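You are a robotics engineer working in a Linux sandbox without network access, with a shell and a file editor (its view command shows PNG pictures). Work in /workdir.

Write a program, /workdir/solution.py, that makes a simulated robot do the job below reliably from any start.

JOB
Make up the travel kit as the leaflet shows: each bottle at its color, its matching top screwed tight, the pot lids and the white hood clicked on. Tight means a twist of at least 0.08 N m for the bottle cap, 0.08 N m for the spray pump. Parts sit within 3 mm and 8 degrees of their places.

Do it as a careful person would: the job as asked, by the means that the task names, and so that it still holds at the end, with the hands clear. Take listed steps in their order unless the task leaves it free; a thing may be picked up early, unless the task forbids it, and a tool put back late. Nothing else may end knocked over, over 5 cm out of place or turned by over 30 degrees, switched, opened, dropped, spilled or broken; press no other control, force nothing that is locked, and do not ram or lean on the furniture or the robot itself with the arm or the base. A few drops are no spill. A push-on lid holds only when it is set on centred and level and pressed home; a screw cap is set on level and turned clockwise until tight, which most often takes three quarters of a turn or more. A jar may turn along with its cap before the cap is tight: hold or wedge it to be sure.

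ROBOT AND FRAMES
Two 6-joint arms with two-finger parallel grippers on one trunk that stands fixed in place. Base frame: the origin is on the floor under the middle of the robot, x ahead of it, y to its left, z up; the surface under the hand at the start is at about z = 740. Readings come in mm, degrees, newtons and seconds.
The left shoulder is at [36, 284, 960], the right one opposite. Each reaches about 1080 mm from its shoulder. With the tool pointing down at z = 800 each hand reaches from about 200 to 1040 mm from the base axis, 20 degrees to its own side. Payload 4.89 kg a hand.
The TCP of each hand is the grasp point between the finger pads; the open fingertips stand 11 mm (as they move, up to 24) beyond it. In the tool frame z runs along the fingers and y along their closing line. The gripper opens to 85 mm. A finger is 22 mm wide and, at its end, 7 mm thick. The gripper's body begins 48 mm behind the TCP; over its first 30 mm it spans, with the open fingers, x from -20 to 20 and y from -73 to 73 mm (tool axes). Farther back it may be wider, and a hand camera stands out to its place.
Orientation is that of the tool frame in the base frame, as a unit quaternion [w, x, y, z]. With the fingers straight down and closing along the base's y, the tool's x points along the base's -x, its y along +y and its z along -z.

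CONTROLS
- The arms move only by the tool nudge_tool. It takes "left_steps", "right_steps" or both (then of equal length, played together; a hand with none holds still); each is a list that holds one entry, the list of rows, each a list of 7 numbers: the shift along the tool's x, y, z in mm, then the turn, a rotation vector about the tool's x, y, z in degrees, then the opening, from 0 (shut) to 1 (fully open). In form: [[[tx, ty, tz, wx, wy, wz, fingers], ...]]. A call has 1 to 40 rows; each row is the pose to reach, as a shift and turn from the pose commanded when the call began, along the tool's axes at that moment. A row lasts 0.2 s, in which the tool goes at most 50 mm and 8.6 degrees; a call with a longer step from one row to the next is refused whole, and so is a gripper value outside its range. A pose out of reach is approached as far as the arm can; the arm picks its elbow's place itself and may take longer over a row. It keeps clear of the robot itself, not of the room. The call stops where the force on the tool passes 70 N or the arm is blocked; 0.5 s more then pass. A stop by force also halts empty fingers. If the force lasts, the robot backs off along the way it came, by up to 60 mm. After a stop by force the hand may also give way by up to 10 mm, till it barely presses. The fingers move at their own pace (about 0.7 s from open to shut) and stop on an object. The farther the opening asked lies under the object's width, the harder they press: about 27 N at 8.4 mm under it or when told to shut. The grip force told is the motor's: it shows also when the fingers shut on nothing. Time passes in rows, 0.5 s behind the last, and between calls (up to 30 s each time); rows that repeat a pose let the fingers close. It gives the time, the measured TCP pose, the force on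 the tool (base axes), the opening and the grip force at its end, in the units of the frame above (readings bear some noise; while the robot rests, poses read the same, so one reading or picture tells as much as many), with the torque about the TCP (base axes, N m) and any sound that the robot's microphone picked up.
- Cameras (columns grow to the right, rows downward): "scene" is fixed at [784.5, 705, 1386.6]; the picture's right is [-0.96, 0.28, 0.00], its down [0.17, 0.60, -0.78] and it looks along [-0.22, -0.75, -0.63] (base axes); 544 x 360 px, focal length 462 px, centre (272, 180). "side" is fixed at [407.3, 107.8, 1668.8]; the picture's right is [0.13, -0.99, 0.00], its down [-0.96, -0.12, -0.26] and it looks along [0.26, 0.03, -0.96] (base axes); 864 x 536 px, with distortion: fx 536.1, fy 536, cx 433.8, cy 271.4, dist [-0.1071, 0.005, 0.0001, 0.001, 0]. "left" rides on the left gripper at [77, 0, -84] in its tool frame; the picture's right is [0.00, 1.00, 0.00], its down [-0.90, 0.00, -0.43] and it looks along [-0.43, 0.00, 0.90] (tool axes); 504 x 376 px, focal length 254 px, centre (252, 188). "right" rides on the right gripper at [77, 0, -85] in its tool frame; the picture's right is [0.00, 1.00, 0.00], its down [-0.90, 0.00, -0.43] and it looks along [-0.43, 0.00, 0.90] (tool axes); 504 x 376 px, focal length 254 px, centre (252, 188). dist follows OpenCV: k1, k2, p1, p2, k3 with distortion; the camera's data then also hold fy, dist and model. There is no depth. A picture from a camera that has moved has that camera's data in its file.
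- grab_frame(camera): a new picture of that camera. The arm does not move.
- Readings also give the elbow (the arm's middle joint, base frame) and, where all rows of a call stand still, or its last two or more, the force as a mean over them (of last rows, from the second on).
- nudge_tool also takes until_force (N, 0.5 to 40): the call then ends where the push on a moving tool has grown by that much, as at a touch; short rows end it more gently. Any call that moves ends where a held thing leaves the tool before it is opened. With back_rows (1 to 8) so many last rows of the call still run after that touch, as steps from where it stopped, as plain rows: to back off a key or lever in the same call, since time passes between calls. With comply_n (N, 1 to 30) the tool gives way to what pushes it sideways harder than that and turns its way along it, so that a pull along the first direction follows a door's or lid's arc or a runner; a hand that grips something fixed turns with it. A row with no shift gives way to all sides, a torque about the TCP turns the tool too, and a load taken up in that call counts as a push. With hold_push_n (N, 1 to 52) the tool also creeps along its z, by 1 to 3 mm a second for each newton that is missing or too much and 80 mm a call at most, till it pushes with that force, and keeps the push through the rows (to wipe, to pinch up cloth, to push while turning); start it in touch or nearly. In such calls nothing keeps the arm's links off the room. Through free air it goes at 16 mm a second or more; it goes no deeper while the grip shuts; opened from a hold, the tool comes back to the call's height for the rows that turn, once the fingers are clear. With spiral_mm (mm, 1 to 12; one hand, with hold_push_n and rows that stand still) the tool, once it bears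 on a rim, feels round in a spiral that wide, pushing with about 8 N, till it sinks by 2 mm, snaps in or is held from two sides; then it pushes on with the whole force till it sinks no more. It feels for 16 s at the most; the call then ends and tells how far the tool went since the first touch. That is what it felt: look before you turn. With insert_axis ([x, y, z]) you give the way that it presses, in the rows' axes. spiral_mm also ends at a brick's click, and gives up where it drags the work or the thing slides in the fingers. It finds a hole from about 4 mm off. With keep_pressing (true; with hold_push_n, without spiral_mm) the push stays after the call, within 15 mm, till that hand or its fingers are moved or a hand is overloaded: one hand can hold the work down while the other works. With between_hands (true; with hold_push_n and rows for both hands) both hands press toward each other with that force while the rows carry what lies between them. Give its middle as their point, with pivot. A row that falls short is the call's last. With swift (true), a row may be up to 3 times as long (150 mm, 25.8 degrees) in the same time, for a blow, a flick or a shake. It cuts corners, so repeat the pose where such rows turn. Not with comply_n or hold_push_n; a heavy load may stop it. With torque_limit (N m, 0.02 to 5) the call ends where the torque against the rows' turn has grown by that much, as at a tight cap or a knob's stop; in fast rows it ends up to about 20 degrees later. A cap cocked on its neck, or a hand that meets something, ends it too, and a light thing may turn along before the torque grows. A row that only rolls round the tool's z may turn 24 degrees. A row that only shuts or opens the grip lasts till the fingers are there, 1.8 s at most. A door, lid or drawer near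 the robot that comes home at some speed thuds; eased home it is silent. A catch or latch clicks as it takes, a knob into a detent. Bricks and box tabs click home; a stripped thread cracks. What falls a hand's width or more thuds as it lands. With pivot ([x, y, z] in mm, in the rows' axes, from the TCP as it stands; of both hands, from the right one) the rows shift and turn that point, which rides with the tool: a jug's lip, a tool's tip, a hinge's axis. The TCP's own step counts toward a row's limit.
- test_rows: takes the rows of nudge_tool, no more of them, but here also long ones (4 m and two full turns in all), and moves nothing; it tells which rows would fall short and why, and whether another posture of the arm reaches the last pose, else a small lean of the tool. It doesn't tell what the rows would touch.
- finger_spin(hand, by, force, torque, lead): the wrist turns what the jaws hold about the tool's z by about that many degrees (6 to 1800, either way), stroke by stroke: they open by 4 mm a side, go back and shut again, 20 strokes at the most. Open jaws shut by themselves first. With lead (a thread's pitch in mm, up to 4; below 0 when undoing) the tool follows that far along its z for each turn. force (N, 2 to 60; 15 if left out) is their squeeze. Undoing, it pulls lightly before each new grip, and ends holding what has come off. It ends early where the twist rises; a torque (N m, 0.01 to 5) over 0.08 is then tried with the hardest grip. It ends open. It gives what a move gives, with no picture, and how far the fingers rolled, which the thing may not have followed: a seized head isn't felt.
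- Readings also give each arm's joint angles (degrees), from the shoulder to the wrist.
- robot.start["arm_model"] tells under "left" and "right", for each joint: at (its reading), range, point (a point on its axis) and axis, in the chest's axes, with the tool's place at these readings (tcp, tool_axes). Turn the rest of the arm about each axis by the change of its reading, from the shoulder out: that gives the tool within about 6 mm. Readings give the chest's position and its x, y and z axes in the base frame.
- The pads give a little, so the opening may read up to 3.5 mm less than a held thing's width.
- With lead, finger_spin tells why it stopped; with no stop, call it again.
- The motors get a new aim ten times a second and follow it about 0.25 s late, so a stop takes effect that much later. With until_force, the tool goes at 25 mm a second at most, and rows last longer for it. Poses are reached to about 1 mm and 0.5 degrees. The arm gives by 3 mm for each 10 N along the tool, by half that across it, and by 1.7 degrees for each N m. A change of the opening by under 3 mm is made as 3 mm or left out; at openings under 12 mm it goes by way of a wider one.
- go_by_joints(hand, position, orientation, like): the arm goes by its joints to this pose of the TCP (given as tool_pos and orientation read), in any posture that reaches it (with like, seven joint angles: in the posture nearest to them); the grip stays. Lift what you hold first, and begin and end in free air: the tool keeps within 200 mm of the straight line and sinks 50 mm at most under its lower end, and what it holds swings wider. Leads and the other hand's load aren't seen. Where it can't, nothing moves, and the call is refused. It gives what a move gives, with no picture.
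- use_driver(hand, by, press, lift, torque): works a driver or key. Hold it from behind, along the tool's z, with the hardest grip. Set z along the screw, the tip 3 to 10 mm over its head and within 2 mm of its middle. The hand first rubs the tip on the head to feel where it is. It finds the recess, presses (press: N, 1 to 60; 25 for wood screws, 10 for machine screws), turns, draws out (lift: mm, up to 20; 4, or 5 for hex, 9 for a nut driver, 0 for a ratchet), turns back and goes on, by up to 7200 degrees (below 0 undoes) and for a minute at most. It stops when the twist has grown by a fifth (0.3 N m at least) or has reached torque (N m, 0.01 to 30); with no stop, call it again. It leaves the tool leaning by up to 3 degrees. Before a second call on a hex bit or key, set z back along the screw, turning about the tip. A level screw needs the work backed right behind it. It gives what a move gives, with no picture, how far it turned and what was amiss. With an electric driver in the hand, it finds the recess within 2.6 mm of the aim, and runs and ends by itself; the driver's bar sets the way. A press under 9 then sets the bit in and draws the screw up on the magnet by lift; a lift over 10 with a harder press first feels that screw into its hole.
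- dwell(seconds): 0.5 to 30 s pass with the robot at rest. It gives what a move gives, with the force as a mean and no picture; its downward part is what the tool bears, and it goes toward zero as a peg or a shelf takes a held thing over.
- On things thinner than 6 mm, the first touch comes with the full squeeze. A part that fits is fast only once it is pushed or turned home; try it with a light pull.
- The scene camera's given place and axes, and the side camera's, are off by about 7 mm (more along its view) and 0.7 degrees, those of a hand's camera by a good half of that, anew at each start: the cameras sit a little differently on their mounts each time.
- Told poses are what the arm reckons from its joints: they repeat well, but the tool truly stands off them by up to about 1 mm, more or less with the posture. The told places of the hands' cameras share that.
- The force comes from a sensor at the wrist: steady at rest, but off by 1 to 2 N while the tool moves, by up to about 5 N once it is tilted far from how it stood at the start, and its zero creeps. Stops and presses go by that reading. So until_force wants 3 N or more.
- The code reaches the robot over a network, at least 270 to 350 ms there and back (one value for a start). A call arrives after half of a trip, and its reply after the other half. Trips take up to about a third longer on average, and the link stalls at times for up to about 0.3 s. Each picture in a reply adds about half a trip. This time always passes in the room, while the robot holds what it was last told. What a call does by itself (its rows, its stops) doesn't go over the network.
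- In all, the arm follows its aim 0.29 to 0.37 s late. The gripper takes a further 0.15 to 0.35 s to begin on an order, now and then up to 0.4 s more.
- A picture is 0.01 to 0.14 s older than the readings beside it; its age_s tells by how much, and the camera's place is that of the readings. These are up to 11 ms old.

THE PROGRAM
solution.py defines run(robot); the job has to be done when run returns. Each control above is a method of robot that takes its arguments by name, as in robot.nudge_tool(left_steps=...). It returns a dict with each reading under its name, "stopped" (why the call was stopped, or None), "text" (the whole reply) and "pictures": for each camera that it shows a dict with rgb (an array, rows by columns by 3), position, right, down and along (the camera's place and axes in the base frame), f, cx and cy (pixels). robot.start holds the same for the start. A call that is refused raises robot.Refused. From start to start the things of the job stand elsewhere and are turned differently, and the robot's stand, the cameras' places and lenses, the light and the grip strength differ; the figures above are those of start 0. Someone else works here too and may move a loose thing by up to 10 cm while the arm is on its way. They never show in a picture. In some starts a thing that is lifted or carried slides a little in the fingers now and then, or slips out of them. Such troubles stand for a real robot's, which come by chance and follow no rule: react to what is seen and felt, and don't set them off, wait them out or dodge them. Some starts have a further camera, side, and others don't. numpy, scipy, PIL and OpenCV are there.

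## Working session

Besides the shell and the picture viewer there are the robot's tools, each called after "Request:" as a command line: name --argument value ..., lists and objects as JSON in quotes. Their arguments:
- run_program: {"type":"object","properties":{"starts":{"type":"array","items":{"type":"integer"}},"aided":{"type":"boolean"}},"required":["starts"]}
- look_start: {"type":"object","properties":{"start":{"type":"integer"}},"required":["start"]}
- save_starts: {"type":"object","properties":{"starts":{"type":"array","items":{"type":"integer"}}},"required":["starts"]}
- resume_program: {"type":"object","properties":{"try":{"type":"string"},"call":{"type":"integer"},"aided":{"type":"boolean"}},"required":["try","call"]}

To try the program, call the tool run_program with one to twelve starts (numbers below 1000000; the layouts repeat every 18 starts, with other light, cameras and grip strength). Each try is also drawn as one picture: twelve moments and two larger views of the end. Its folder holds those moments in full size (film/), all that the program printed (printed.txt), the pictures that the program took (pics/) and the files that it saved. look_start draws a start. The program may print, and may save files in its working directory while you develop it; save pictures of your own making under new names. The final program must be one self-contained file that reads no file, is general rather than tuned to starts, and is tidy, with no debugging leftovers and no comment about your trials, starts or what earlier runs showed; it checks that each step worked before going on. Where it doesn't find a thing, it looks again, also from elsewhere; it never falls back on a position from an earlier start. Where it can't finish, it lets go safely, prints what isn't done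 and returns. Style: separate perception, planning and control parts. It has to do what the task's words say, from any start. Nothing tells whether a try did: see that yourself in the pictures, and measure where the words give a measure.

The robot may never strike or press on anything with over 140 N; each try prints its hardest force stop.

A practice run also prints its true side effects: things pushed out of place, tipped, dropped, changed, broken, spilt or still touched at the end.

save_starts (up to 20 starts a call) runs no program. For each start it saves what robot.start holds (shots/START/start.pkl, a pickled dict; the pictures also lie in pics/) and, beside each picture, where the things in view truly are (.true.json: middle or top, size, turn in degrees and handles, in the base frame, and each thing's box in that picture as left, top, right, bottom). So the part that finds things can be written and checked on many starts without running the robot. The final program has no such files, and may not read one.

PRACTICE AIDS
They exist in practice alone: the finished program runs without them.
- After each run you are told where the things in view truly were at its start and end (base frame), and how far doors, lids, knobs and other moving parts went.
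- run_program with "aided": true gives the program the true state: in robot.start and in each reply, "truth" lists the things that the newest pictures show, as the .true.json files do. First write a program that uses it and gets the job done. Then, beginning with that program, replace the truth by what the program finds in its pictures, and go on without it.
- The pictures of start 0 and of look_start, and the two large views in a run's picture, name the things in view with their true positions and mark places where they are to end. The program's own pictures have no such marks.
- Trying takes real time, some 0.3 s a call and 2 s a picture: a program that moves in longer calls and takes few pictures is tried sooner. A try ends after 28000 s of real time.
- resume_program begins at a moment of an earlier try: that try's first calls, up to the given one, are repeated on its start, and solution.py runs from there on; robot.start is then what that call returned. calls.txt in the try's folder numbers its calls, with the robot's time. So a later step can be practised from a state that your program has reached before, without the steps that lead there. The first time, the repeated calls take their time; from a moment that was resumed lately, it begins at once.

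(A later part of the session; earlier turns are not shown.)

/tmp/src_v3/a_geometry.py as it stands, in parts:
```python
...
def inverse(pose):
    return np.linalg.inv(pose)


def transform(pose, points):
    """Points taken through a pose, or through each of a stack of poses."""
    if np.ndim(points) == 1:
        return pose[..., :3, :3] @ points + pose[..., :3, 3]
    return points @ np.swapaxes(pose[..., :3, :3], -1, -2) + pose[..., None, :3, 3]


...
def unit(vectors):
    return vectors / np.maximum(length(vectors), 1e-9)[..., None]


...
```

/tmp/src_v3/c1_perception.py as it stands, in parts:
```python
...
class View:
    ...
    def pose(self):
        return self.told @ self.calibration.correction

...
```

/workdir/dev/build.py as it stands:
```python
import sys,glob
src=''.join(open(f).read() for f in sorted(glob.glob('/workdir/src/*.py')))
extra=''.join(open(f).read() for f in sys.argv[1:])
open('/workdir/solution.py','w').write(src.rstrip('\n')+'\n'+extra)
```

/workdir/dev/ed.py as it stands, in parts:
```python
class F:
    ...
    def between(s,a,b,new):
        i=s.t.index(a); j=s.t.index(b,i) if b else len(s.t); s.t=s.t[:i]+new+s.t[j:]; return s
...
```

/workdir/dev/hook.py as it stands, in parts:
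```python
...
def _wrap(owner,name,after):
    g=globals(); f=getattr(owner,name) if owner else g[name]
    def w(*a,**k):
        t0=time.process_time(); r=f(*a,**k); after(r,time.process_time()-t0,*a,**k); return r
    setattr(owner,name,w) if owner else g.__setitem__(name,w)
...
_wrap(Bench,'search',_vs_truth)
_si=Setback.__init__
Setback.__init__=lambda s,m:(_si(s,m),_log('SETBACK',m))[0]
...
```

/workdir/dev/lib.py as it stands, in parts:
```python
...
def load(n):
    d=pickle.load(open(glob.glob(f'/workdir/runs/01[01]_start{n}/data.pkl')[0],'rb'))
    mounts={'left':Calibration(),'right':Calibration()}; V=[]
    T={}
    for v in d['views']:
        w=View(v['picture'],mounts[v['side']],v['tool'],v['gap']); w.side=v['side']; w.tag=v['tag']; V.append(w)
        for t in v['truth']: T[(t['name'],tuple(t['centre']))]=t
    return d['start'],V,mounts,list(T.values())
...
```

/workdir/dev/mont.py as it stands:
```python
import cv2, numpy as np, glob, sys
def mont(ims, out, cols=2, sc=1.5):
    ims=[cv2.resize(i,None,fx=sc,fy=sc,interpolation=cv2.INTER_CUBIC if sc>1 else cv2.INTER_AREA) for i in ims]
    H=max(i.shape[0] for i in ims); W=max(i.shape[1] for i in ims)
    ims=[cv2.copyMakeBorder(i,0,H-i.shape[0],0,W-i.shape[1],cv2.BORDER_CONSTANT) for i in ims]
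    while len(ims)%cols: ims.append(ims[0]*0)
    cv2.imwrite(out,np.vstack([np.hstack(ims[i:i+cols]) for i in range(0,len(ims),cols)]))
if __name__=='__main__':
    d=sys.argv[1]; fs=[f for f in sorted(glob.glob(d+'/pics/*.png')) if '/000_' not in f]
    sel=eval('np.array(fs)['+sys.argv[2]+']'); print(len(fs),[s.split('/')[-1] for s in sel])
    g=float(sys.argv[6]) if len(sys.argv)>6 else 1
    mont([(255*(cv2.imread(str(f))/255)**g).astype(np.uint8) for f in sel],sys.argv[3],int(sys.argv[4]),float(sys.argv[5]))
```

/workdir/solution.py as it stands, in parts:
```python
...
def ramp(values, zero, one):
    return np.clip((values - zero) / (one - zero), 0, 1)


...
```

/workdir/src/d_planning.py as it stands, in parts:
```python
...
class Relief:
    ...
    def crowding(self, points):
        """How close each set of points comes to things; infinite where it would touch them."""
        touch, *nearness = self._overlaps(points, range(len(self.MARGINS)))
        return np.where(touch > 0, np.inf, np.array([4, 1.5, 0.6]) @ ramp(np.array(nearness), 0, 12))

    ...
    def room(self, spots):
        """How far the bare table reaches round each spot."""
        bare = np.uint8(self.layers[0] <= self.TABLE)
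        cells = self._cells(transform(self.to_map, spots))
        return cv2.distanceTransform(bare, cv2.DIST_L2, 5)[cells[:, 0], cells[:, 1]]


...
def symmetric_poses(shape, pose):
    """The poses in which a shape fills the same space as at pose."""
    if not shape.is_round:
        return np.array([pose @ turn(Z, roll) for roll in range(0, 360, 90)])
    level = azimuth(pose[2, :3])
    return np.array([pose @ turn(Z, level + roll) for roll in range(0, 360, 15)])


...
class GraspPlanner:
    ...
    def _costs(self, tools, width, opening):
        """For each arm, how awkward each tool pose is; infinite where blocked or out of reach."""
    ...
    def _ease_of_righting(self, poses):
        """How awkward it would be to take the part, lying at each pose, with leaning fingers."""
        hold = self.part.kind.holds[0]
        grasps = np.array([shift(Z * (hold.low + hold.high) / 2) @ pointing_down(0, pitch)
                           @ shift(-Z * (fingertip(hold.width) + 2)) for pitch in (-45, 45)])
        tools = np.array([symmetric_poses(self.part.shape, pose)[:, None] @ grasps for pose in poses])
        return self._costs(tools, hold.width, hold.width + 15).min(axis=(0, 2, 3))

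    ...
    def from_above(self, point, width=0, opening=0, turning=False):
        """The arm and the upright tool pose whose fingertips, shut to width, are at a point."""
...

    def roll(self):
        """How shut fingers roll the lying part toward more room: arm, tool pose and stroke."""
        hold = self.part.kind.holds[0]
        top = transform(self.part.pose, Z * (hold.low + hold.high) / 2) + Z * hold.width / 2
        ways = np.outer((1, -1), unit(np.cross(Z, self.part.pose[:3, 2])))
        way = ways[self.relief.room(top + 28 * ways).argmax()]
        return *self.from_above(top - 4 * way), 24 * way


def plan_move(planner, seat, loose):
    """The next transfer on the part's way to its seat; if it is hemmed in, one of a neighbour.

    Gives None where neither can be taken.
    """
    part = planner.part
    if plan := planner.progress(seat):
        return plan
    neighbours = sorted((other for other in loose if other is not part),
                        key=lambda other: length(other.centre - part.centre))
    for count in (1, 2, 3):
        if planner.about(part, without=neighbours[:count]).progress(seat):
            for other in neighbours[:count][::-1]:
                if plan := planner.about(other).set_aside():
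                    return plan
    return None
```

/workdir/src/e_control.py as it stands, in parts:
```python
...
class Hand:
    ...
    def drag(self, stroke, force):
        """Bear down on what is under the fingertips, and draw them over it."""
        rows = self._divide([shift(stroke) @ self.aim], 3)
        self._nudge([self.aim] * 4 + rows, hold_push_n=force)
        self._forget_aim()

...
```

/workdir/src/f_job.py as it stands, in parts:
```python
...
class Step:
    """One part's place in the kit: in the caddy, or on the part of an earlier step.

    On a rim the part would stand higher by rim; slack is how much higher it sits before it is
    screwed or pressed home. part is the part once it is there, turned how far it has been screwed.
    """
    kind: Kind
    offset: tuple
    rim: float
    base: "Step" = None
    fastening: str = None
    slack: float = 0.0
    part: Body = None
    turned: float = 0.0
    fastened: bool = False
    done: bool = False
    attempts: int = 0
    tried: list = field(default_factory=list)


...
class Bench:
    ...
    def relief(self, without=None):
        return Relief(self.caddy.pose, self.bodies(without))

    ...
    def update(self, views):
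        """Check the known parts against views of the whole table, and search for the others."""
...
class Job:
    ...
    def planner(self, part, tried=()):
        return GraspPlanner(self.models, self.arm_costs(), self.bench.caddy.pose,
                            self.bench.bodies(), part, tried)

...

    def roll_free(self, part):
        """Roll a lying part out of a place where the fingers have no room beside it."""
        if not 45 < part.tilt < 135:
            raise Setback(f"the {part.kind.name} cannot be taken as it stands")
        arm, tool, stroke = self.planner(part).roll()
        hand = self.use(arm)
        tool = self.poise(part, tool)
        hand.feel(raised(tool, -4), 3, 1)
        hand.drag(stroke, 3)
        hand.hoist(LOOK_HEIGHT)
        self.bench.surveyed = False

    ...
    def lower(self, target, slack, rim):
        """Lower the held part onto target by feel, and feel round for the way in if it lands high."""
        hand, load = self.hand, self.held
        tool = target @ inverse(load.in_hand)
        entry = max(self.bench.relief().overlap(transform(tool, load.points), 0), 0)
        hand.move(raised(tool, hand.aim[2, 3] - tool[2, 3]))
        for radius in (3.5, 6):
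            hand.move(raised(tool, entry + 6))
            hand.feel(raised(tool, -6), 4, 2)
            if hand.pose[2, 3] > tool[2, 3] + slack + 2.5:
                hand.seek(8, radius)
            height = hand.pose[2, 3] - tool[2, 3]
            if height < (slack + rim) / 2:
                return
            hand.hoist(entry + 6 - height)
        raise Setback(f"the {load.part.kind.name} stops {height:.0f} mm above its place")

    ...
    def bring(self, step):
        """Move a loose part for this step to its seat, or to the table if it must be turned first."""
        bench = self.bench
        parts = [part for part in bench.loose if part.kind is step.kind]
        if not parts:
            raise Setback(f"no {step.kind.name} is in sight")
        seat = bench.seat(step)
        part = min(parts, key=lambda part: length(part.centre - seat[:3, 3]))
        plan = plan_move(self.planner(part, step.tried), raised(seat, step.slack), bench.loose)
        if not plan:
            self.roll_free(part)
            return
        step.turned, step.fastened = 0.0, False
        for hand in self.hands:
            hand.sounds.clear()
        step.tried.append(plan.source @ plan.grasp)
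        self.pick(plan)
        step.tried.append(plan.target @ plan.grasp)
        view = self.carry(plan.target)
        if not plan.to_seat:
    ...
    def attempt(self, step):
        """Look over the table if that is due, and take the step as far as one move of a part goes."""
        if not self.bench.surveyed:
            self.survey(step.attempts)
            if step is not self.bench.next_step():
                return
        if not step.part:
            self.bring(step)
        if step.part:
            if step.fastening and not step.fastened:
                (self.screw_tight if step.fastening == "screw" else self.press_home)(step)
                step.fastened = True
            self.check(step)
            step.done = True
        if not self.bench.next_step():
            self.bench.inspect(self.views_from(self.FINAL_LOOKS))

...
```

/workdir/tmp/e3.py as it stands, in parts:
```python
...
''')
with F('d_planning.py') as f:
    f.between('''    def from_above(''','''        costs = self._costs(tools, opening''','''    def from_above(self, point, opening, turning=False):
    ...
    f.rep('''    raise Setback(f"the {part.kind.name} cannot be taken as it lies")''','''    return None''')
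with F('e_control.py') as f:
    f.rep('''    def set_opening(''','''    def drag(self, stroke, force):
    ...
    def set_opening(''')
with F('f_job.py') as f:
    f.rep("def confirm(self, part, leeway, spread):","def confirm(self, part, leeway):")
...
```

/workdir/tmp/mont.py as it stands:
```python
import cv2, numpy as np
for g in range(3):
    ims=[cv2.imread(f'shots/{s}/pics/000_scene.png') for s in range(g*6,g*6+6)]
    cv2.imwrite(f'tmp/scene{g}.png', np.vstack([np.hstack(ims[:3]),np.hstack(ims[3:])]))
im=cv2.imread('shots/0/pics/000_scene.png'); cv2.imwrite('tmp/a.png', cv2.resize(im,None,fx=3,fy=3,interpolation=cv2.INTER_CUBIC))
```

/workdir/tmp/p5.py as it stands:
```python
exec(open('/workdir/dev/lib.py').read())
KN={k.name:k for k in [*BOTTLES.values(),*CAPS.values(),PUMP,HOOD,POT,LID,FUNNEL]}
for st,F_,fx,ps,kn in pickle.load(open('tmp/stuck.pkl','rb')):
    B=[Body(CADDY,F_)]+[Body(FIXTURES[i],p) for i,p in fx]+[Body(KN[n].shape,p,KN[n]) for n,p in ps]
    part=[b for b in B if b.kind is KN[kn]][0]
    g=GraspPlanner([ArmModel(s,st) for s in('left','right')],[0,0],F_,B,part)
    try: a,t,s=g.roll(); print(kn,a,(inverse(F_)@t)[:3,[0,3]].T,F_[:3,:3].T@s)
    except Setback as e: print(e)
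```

```bash
cd /workdir; grep "PLAN\|survey\|feel 3 \|SETB\|since the first\|ROLL" runs/023_start52/log.txt | cut -c1-170; grep -A8 ROLL runs/023_start52/log.txt | tail -9 | cut -c1-170;  grep "PLAN\|survey\|feel 3 \|SETB" runs/024_start57/log.txt | cut -c1-170
```

```text
[18 1611] survey 12s 6 3 funnel [ 37. -77.  12.] t69 0.75; hood [132.  88.  12.] t90 0.68 MISSING []
[18 1611] PLAN ROLL STAGE hood
[23 1644]   feel 3 True above goal [ 0.2 -0.5  4.5] F [-0.2  1.6  0.3]
[37 1669] survey 11s 6 3 funnel [ 37. -77.  12.] t69 0.75; hood [129.  78.  12.] t90 0.71 MISSING []
[37 1669] PLAN hood 0.3s STAGE 90 cost 5.8 arm 0 w 24 open 32 lean/yaw [(15, 25), (0, 150)] tip [4.  0.  2.5]
[51 1710] PLAN hood 0.2s STAGE 0 cost 6.1 arm 0 w 24 open 39 lean/yaw [(35, 150), (55, -150)] tip [ 2.   0.  12.5]
[65 1735] PLAN hood 0.1s direct cost 1.6 arm 0 w 24 open 39 lean/yaw [(0, -69), (0, 136)] tip [0.  0.  4.5]
[88 1783] PLAN ROLL STAGE funnel
[93 1794]   feel 3 True above goal [-0.1  0.1  4.8] F [-0.5  2.2  0.4]
[107 1819] survey 0s 6 3 funnel [ 35. -76.  12.] t69 0.75 MISSING []
[107 1819] PLAN ROLL STAGE funnel
[112 1833]   feel 3 True above goal [-0.4  0.2  4.7] F [-0.1  2.1  0.9]
[126 1858] survey 0s 6 3 funnel [ 33. -76.  12.] t69 0.75 MISSING []
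[126 1858] PLAN ROLL STAGE funnel
[131 1873]   feel 3 True above goal [ 0.5 -0.6  4.7] F [-0.4  1.9 -0.4]
[145 1898] survey 0s 6 3 funnel [ 31. -77.  12.] t69 0.75 MISSING []
[145 1898] PLAN ROLL STAGE funnel
[150 1912]   feel 3 True above goal [-0.2  0.1  4.8] F [-0.7  2.1  0.6]
[164 1937] survey 0s 6 3 funnel [ 29. -77.  12.] t69 0.78 MISSING []
[164 1937] PLAN ROLL STAGE funnel
[169 1950]   feel 3 True above goal [-0.3 -0.4  4.6] F [-0.6  2.3  0.2]
[183 1975] survey 0s 6 3 funnel [ 28. -77.  12.] t69 0.76 MISSING []
[183 1975] PLAN ROLL STAGE funnel
[188 1989]   feel 3 True above goal [-0.1 -0.2  4.6] F [0.3 2.3 0. ]
[164 1937] PLAN ROLL STAGE funnel
[166 1944]   track funnel confirm e0.83 c0.99 s1.0 d [ 0.5 -0.4  0. ] err [-0.6  0.7 -2. ] tilt 69
[169 1950]   feel 3 True above goal [-0.3 -0.4  4.6] F [-0.6  2.3  0.2]
[183 1975] survey 0s 6 3 funnel [ 28. -77.  12.] t69 0.76 MISSING []
[183 1975] TRUTH (little funnel t68 ok)
[183 1975] inspect teal cap [-0.9 -0.3  0.5] 0.60 s3.8; yellow cap [-0.2 -0.3  0.6] 0.62 s3.2; hood [-0.  -0.2  0.1] 0.75 s3.3; pot lid [-0.7 -0.6  0.5] 0.84 s5.6; pot li
[183 1975] PLAN ROLL STAGE funnel
[185 1982]   track funnel confirm e0.83 c0.99 s1.0 d [ 0.3 -0.5  0. ] err [ 0.1  1.3 -2. ] tilt 68
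[188 1989]   feel 3 True above goal [-0.1 -0.2  4.6] F [0.3 2.3 0. ]
[21 1519] survey 3s 6 3 hood [159. -12.  12.] t0 0.71 MISSING ['spray pump']
[37 1566] survey 4s 12 3 hood [160. -12.  12.] t0 0.68 MISSING ['spray pump']
[37 1566] survey 4s 12 3 hood [160. -12.  12.] t0 0.68; spray pump [170.  82.  23.] t110 0.59 MISSING []
[37 1566] PLAN ROLL STAGE spray pump
[42 1590]   feel 3 True above goal [ 0.3 -0.2  4.9] F [ 0.1 -0.1  0.4]
[56 1615] survey 2s 6 3 hood [161. -12.  12.] t0 0.69; spray pump [177.  82.  13.] t90 0.70 MISSING []
[56 1615] PLAN ROLL STAGE spray pump
[61 1631]   feel 3 True above goal [ 0.1 -0.2  4.5] F [0.2 0.  0.5]
[75 1656] survey 2s 6 3 hood [161. -12.  12.] t0 0.70; spray pump [175.  72.  13.] t90 0.68 MISSING []
[75 1656] PLAN spray pump 0.3s STAGE 90 cost 4.7 arm 1 w 27 open 42 lean/yaw [(15, 46), (0, 150)] tip [ 4.   0.  68.5]
[89 1688] PLAN spray pump 0.0s direct cost 6.8 arm 1 w 27 open 42 lean/yaw [(40, -30), (50, 90)] tip [-4.   0.  60.5]
[117 1826] PLAN hood 0.2s direct cost 1.6 arm 1 w 24 open 39 lean/yaw [(0, -110), (0, 135)] tip [0.  0.  6.5]
```

```bash
cd /workdir; cat > tmp/p6.py <<'EOF'
exec(open('/workdir/dev/lib.py').read())
st,rec=pickle.load(open('runs/023_start52/rec.pkl','rb')); F_=pickle.load(open('runs/020_start52/cal.pkl','rb'))['caddy']
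for i in [*range(21,26),*range(89,98),*range(110,115)]:
    k,kw,o=rec[i]
    if 'left_tool_pos' in o:
        t=[q for q in o.get('truth',[]) if 'funnel' in q['name'] or 'hood' in q['name'] and i<30]
        print(i+1,k,transform(inverse(F_),np.array(o['left_tool_pos'])).round(1),o['left_wrist_force'],o['stopped'],[(transform(inverse(F_),np.array(q['centre'])).round(),q['tilt'],q['yaw']) for q in t])
EOF
python3 tmp/p6.py | cut -c1-220
```

```text
22 nudge_tool [133.6  92.1  53.1] [0.1, 1.4, 0.0] None [(array([ 37., -76.,  14.]), 69, 134.0), (array([133.,  89.,  14.]), 90, -66.0)]
23 nudge_tool [133.6  92.4  48.8] [-0.2, 1.6, 0.3] stopped in row 8 (left hand): the force on the tool changed by as much as was asked; the commanded pose now lies on the row's line, as far along as the tool got [(array(
24 nudge_tool [125.1  69.3  48.7] [0.3, 1.2, 2.5] None [(array([ 37., -76.,  14.]), 69, 134.0), (array([129.,  78.,  14.]), 90, -66.0)]
25 nudge_tool [125.   69.9 102.6] [-0.3, 2.3, -0.8] None [(array([ 37., -76.,  14.]), 69, 134.0), (array([129.,  80.,  14.]), 90, -66.0)]
26 nudge_tool [139.6  35.7 190.3] [0.2, 2.1, -0.3] None [(array([ 37., -76.,  14.]), 69, 134.0), (array([129.,  80.,  14.]), 90, -66.0)]
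91 nudge_tool [ 52.5 -78.1  83.3] [0.1, 1.9, 0.1] None [(array([ 37., -76.,  14.]), 69, 134.0)]
92 nudge_tool [ 52.5 -78.1  63.5] [-0.2, 1.8, 0.0] None [(array([ 37., -76.,  14.]), 69, 134.0)]
93 nudge_tool [ 52.3 -78.   60.2] [-0.5, 2.2, 0.4] stopped in row 7 (left hand): the force on the tool changed by as much as was asked; the commanded pose now lies on the row's line, as far along as the tool got [(array(
94 nudge_tool [  44.  -100.    60.7] [-0.3, 1.3, 3.6] None [(array([ 35., -83.,  15.]), 74, 171.0)]
95 nudge_tool [  44.1 -100.1  114.2] [-0.3, 1.8, -0.1] None [(array([ 35., -75.,  14.]), 68, 135.0)]
96 nudge_tool [139.7  35.5 190.7] [0.2, 2.3, -0.5] None [(array([ 35., -75.,  14.]), 68, 135.0)]
98 nudge_tool [129.4 -93.4 190.7] [0.4, 2.2, -0.7] None [(array([ 35., -75.,  14.]), 68, 135.0)]
111 nudge_tool [ 51.1 -77.   64.6] [-0.1, 1.8, 0.0] None [(array([ 35., -75.,  14.]), 68, 135.0)]
112 nudge_tool [ 51.1 -76.9  60.1] [-0.1, 2.1, 0.9] stopped in row 8 (left hand): the force on the tool changed by as much as was asked; the commanded pose now lies on the row's line, as far along as the tool got [(array
113 nudge_tool [ 44.3 -99.1  60.9] [0.0, 1.6, 4.7] None [(array([ 32., -84.,  16.]), 75, 171.0)]
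114 nudge_tool [ 44.4 -99.7 113.8] [-0.5, 1.4, -0.3] None [(array([ 33., -76.,  14.]), 69, 138.0)]
115 nudge_tool [140.   35.6 190.4] [0.1, 2.6, -1.3] None [(array([ 33., -76.,  14.]), 69, 138.0)]
```

```bash
cd /workdir; python3 - <<'EOF'
import sys; sys.path.insert(0,'/workdir/dev'); from ed import F
with F('d_planning.py') as f:
    f.between('''    def roll(self):''','''

def plan_move''','''    def drag(self, rank):
        """How shut fingers draw the lying part toward more room: arm, tool pose and stroke.

        The part rolls across its axis and slides along it; rank picks the best way or the next.
        """
        hold = self.part.kind.holds[0]
        top = transform(self.part.pose, Z * (hold.low + hold.high) / 2) + Z * hold.width / 2
        along = unit(self.part.pose[:3, 2] * (1, 1, 0))
        strokes = np.kron([[1], [-1]], [24 * np.cross(Z, along), 36 * along])
        stroke = strokes[np.argsort(-self.relief.room(top + strokes))[rank]]
        return *self.from_above(top - 4 * unit(stroke)), stroke
''')
with F('f_job.py') as f:
    f.rep('''    def roll_free(self, part):
        """Roll a lying''','''    def drag_free(self, part, rank):
        """Draw a lying''')
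    f.rep("self.planner(part).roll()","self.planner(part).drag(rank)")
    f.rep('''            self.roll_free(part)
''','''            step.drags += 1
            self.drag_free(part, rank=int(step.drags % 3 == 0))
''')
    f.rep('''    attempts: int = 0
''','''    attempts: int = 0
    drags: int = 0
''')
EOF
sed -i 's/g.roll()/g.drag(1)/' tmp/p5.py; python3 tmp/p5.py;  python3 dev/build.py dev/hook.py dev/resume.py
```

```text
hood 0 [[ -0.    -1.     0.  ]
 [128.84  89.12  48.28]] [ 33.66 -12.77  -0.  ]
funnel 0 [[ -0.    -1.     0.  ]
 [ 47.47 -80.76  59.33]] [ 33.84 -12.28  -0.  ]
spray pump 1 [[ -0.    -1.     0.  ]
 [151.03  86.85  54.66]] [34.79 -9.25 -0.  ]
```

Request:
resume_program --try "020_start52" --call 671 --aided true

```text
start 52: the program ran to its end; ended at 1871 s after 131 calls; force stops 0; side effects: none; picture: runs/025_start52/film.png
truly, at the start (base frame, mm): square shampoo bottle middle [775.0, 66.0, 779.0], turned -137.0 degrees; square lotion bottle middle [622.0, 96.0, 779.0], turned 26.0 degrees; square spray bottle middle [694.0, 14.0, 779.0], turned -127.0 degrees; little pot middle [686.0, 217.0, 753.0], turned 77.0 degrees; little pot middle [580.0, 144.0, 753.0], turned 12.0 degrees; little funnel middle [534.0, 47.0, 762.0], turned 165.0 degrees; bottle cap middle [394.0, -117.0, 748.0], turned -39.0 degrees; bottle cap middle [496.0, 107.0, 748.0], turned 74.0 degrees; spray pump middle [460.0, -159.0, 753.0], turned -68.0 degrees; pump hood middle [525.0, -183.0, 752.0], turned 106.0 degrees; pot lid middle [370.0, 15.0, 746.0], turned 52.0 degrees; pot lid middle [409.0, -39.0, 746.0], turned 93.0 degrees; filter cap middle [877.0, 272.0, 884.0], turned -70.0 degrees; travel kit leaflet middle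 [717.0, -181.0, 873.0], turned -135.0 degrees; blow-dryer body middle [925.0, 289.0, 813.0], turned -70.0 degrees; kit caddy middle [578.0, -42.0, 754.0], turned -135.0 degrees
truly, at the end (base frame, mm): square shampoo bottle middle [634.0, -20.0, 785.0], turned -45.0 degrees; square lotion bottle middle [595.0, -58.0, 785.0], turned 133.0 degrees; square spray bottle middle [558.0, -97.0, 785.0], turned -46.0 degrees; little pot middle [518.0, -57.0, 771.0], turned 31.0 degrees; little pot middle [594.0, 20.0, 771.0], turned -126.0 degrees; little funnel middle [556.0, -18.0, 775.0], turned -131.0 degrees; bottle cap middle [634.0, -20.0, 821.0], turned 148.0 degrees; bottle cap middle [595.0, -58.0, 821.0], turned 49.0 degrees; spray pump middle [558.0, -97.0, 804.0], turned -100.0 degrees; pump hood middle [558.0, -97.0, 842.0], turned 30.0 degrees; pot lid middle [518.0, -57.0, 784.0], turned 24.0 degrees; pot lid middle [594.0, 20.0, 784.0], turned -99.0 degrees
The travel kit is made up.
cpu 44
```

```bash
cd /workdir; grep "PLAN\|survey\|SETB\|ROLL" runs/025_start52/log.txt | cut -c1-170
```

```text
[18 1611] survey 11s 6 3 funnel [ 37. -77.  12.] t69 0.75; hood [132.  88.  12.] t90 0.66 MISSING []
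[18 1611] PLAN ROLL STAGE hood
[37 1667] survey 10s 6 3 funnel [ 37. -77.  12.] t69 0.74; hood [129.  79.  12.] t90 0.72 MISSING []
[37 1667] PLAN hood 0.3s STAGE 90 cost 5.8 arm 0 w 24 open 32 lean/yaw [(15, 25), (0, 150)] tip [4.  0.  2.5]
[51 1707] PLAN hood 0.2s STAGE 0 cost 6.1 arm 0 w 24 open 39 lean/yaw [(35, 150), (55, -150)] tip [ 2.   0.  12.5]
[66 1734] PLAN hood 0.1s direct cost 1.6 arm 0 w 24 open 39 lean/yaw [(0, -146), (0, 136)] tip [0.  0.  4.5]
[88 1777] PLAN ROLL STAGE funnel
[107 1813] survey 1s 6 3 funnel [ 34. -82.  12.] t69 0.78 MISSING []
[107 1813] PLAN funnel 0.2s direct cost 10.6 arm 0 w 35 open 43 lean/yaw [(36, 26), (35, 79)] tip [ 0.   0.  35.5]
```

```bash
cd /workdir; python3 dev/build.py; awk 'length>100{print FILENAME":"FNR": "length}' src/*.py; python3 - <<'EOF'
import ast,re,collections
s=open('/workdir/solution.py').read(); t=ast.parse(s)
words=collections.Counter(re.findall(r'[A-Za-z_]\w*',s))
names=set()
for n in ast.walk(t):
    if isinstance(n,(ast.FunctionDef,ast.ClassDef)): names.add(n.name)
    if isinstance(n,ast.Name) and isinstance(n.ctx,ast.Store): names.add(n.id)
    if isinstance(n,ast.Attribute) and isinstance(n.ctx,ast.Store): names.add(n.attr)
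    if isinstance(n,ast.arg): names.add(n.arg)
    if isinstance(n,ast.alias): names.add(n.asname or n.name)
print([n for n in names if words[n]<2])
for f in ast.walk(t):
    if isinstance(f,ast.FunctionDef):
        loads={n.id for n in ast.walk(f) if isinstance(n,ast.Name) and isinstance(n.ctx,ast.Load)}
        st={n.id for n in ast.walk(f) if isinstance(n,ast.Name) and isinstance(n.ctx,ast.Store)}|{a.arg for a in f.args.args}
        u=st-loads-{'_','self'}
        if u: print(f.name,u)
print(len(s.split('\n')))
EOF
grep -n "hidden_by\|least=\|UPRIGHT\|\.squeeze\|\.force\b" solution.py
```

```text
src/d_planning.py:61: 101
src/d_planning.py:304: 102
src/f_job.py:400: 102
src/f_job.py:436: 102
src/f_job.py:530: 102
['squeeze']
2037
762:UPRIGHT = (2, 2, 4, 0.05, 0.05, 1)
1358:        self.squeeze = reply[f"{self.side}_gripper_force"]
1359:        self.force = np.array(reply[f"{self.side}_wrist_force"])
1585:    def track(self, part, views, spread=ON_TABLE, hidden_by=(), axes=np.eye(3), least=PLAUSIBLE):
1587:        others = [*self.bodies(without=part), *hidden_by]
1608:        caddy = fit_pose(self.caddy, views, UPRIGHT, self.bodies(without=self.caddy))
1610:        fitted = fit_pose(Body(part.shape, bias @ part.pose), views, UPRIGHT, others)
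1626:        self.loose = [part for part in self.loose if self.track(part, views, least=CONVINCING)]
```

```bash
cd /workdir; python3 - <<'EOF'
import sys; sys.path.insert(0,'/workdir/dev'); from ed import F
with F('d_planning.py') as f:
    f.rep('''        return np.where(touch > 0, np.inf, np.array([4, 1.5, 0.6]) @ ramp(np.array(nearness), 0, 12))''',
'''        costs = np.array([4, 1.5, 0.6]) @ ramp(np.array(nearness), 0, 12)
        return np.where(touch > 0, np.inf, costs)''')
    f.rep('''        tools = np.array([symmetric_poses(self.part.shape, pose)[:, None] @ grasps for pose in poses])
        return self._costs(tools, hold''','''        rolled = np.array([symmetric_poses(self.part.shape, pose) for pose in poses])
        tools = rolled[:, :, None] @ grasps
        return self._costs(tools, hold''')
with F('e_control.py') as f:
    f.rep('''        self.squeeze = reply[f"{self.side}_gripper_force"]
        self.force = np.array(reply[f"{self.side}_wrist_force"])
''','')
with F('f_job.py') as f:
    f.rep('''"""Lower the held part onto target by feel, and feel round for the way in if it lands high."""''','''"""Lower the held part onto target by feel; if it lands high, feel round for the way in."""''')
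    f.rep('''"""Move a loose part for this step to its seat, or to the table if it must be turned first."""''','''"""Move a loose part for this step to its seat, or first to where it is easier to take."""''')
    f.rep('''"""Look over the table if that is due, and take the step as far as one move of a part goes."""''','''"""Look over the table if that is due, and take the step as far as one move goes."""''')
s=open('/workdir/dev/hook.py').read()
s=s.replace("_si=Setback","_wrap(Hand,'_read',lambda r,t,s,o:s.__dict__.update(squeeze=o[s.side+'_gripper_force'],force=np.array(o[s.side+'_wrist_force'])))\n_si=Setback")
open('/workdir/dev/hook.py','w').write(s)
EOF
python3 dev/build.py; awk 'length>100' solution.py; python3 -c "import solution"; cp -r src /tmp/src_v4; cp solution.py /tmp/solution_v4.py
```

```text
(no output)
```

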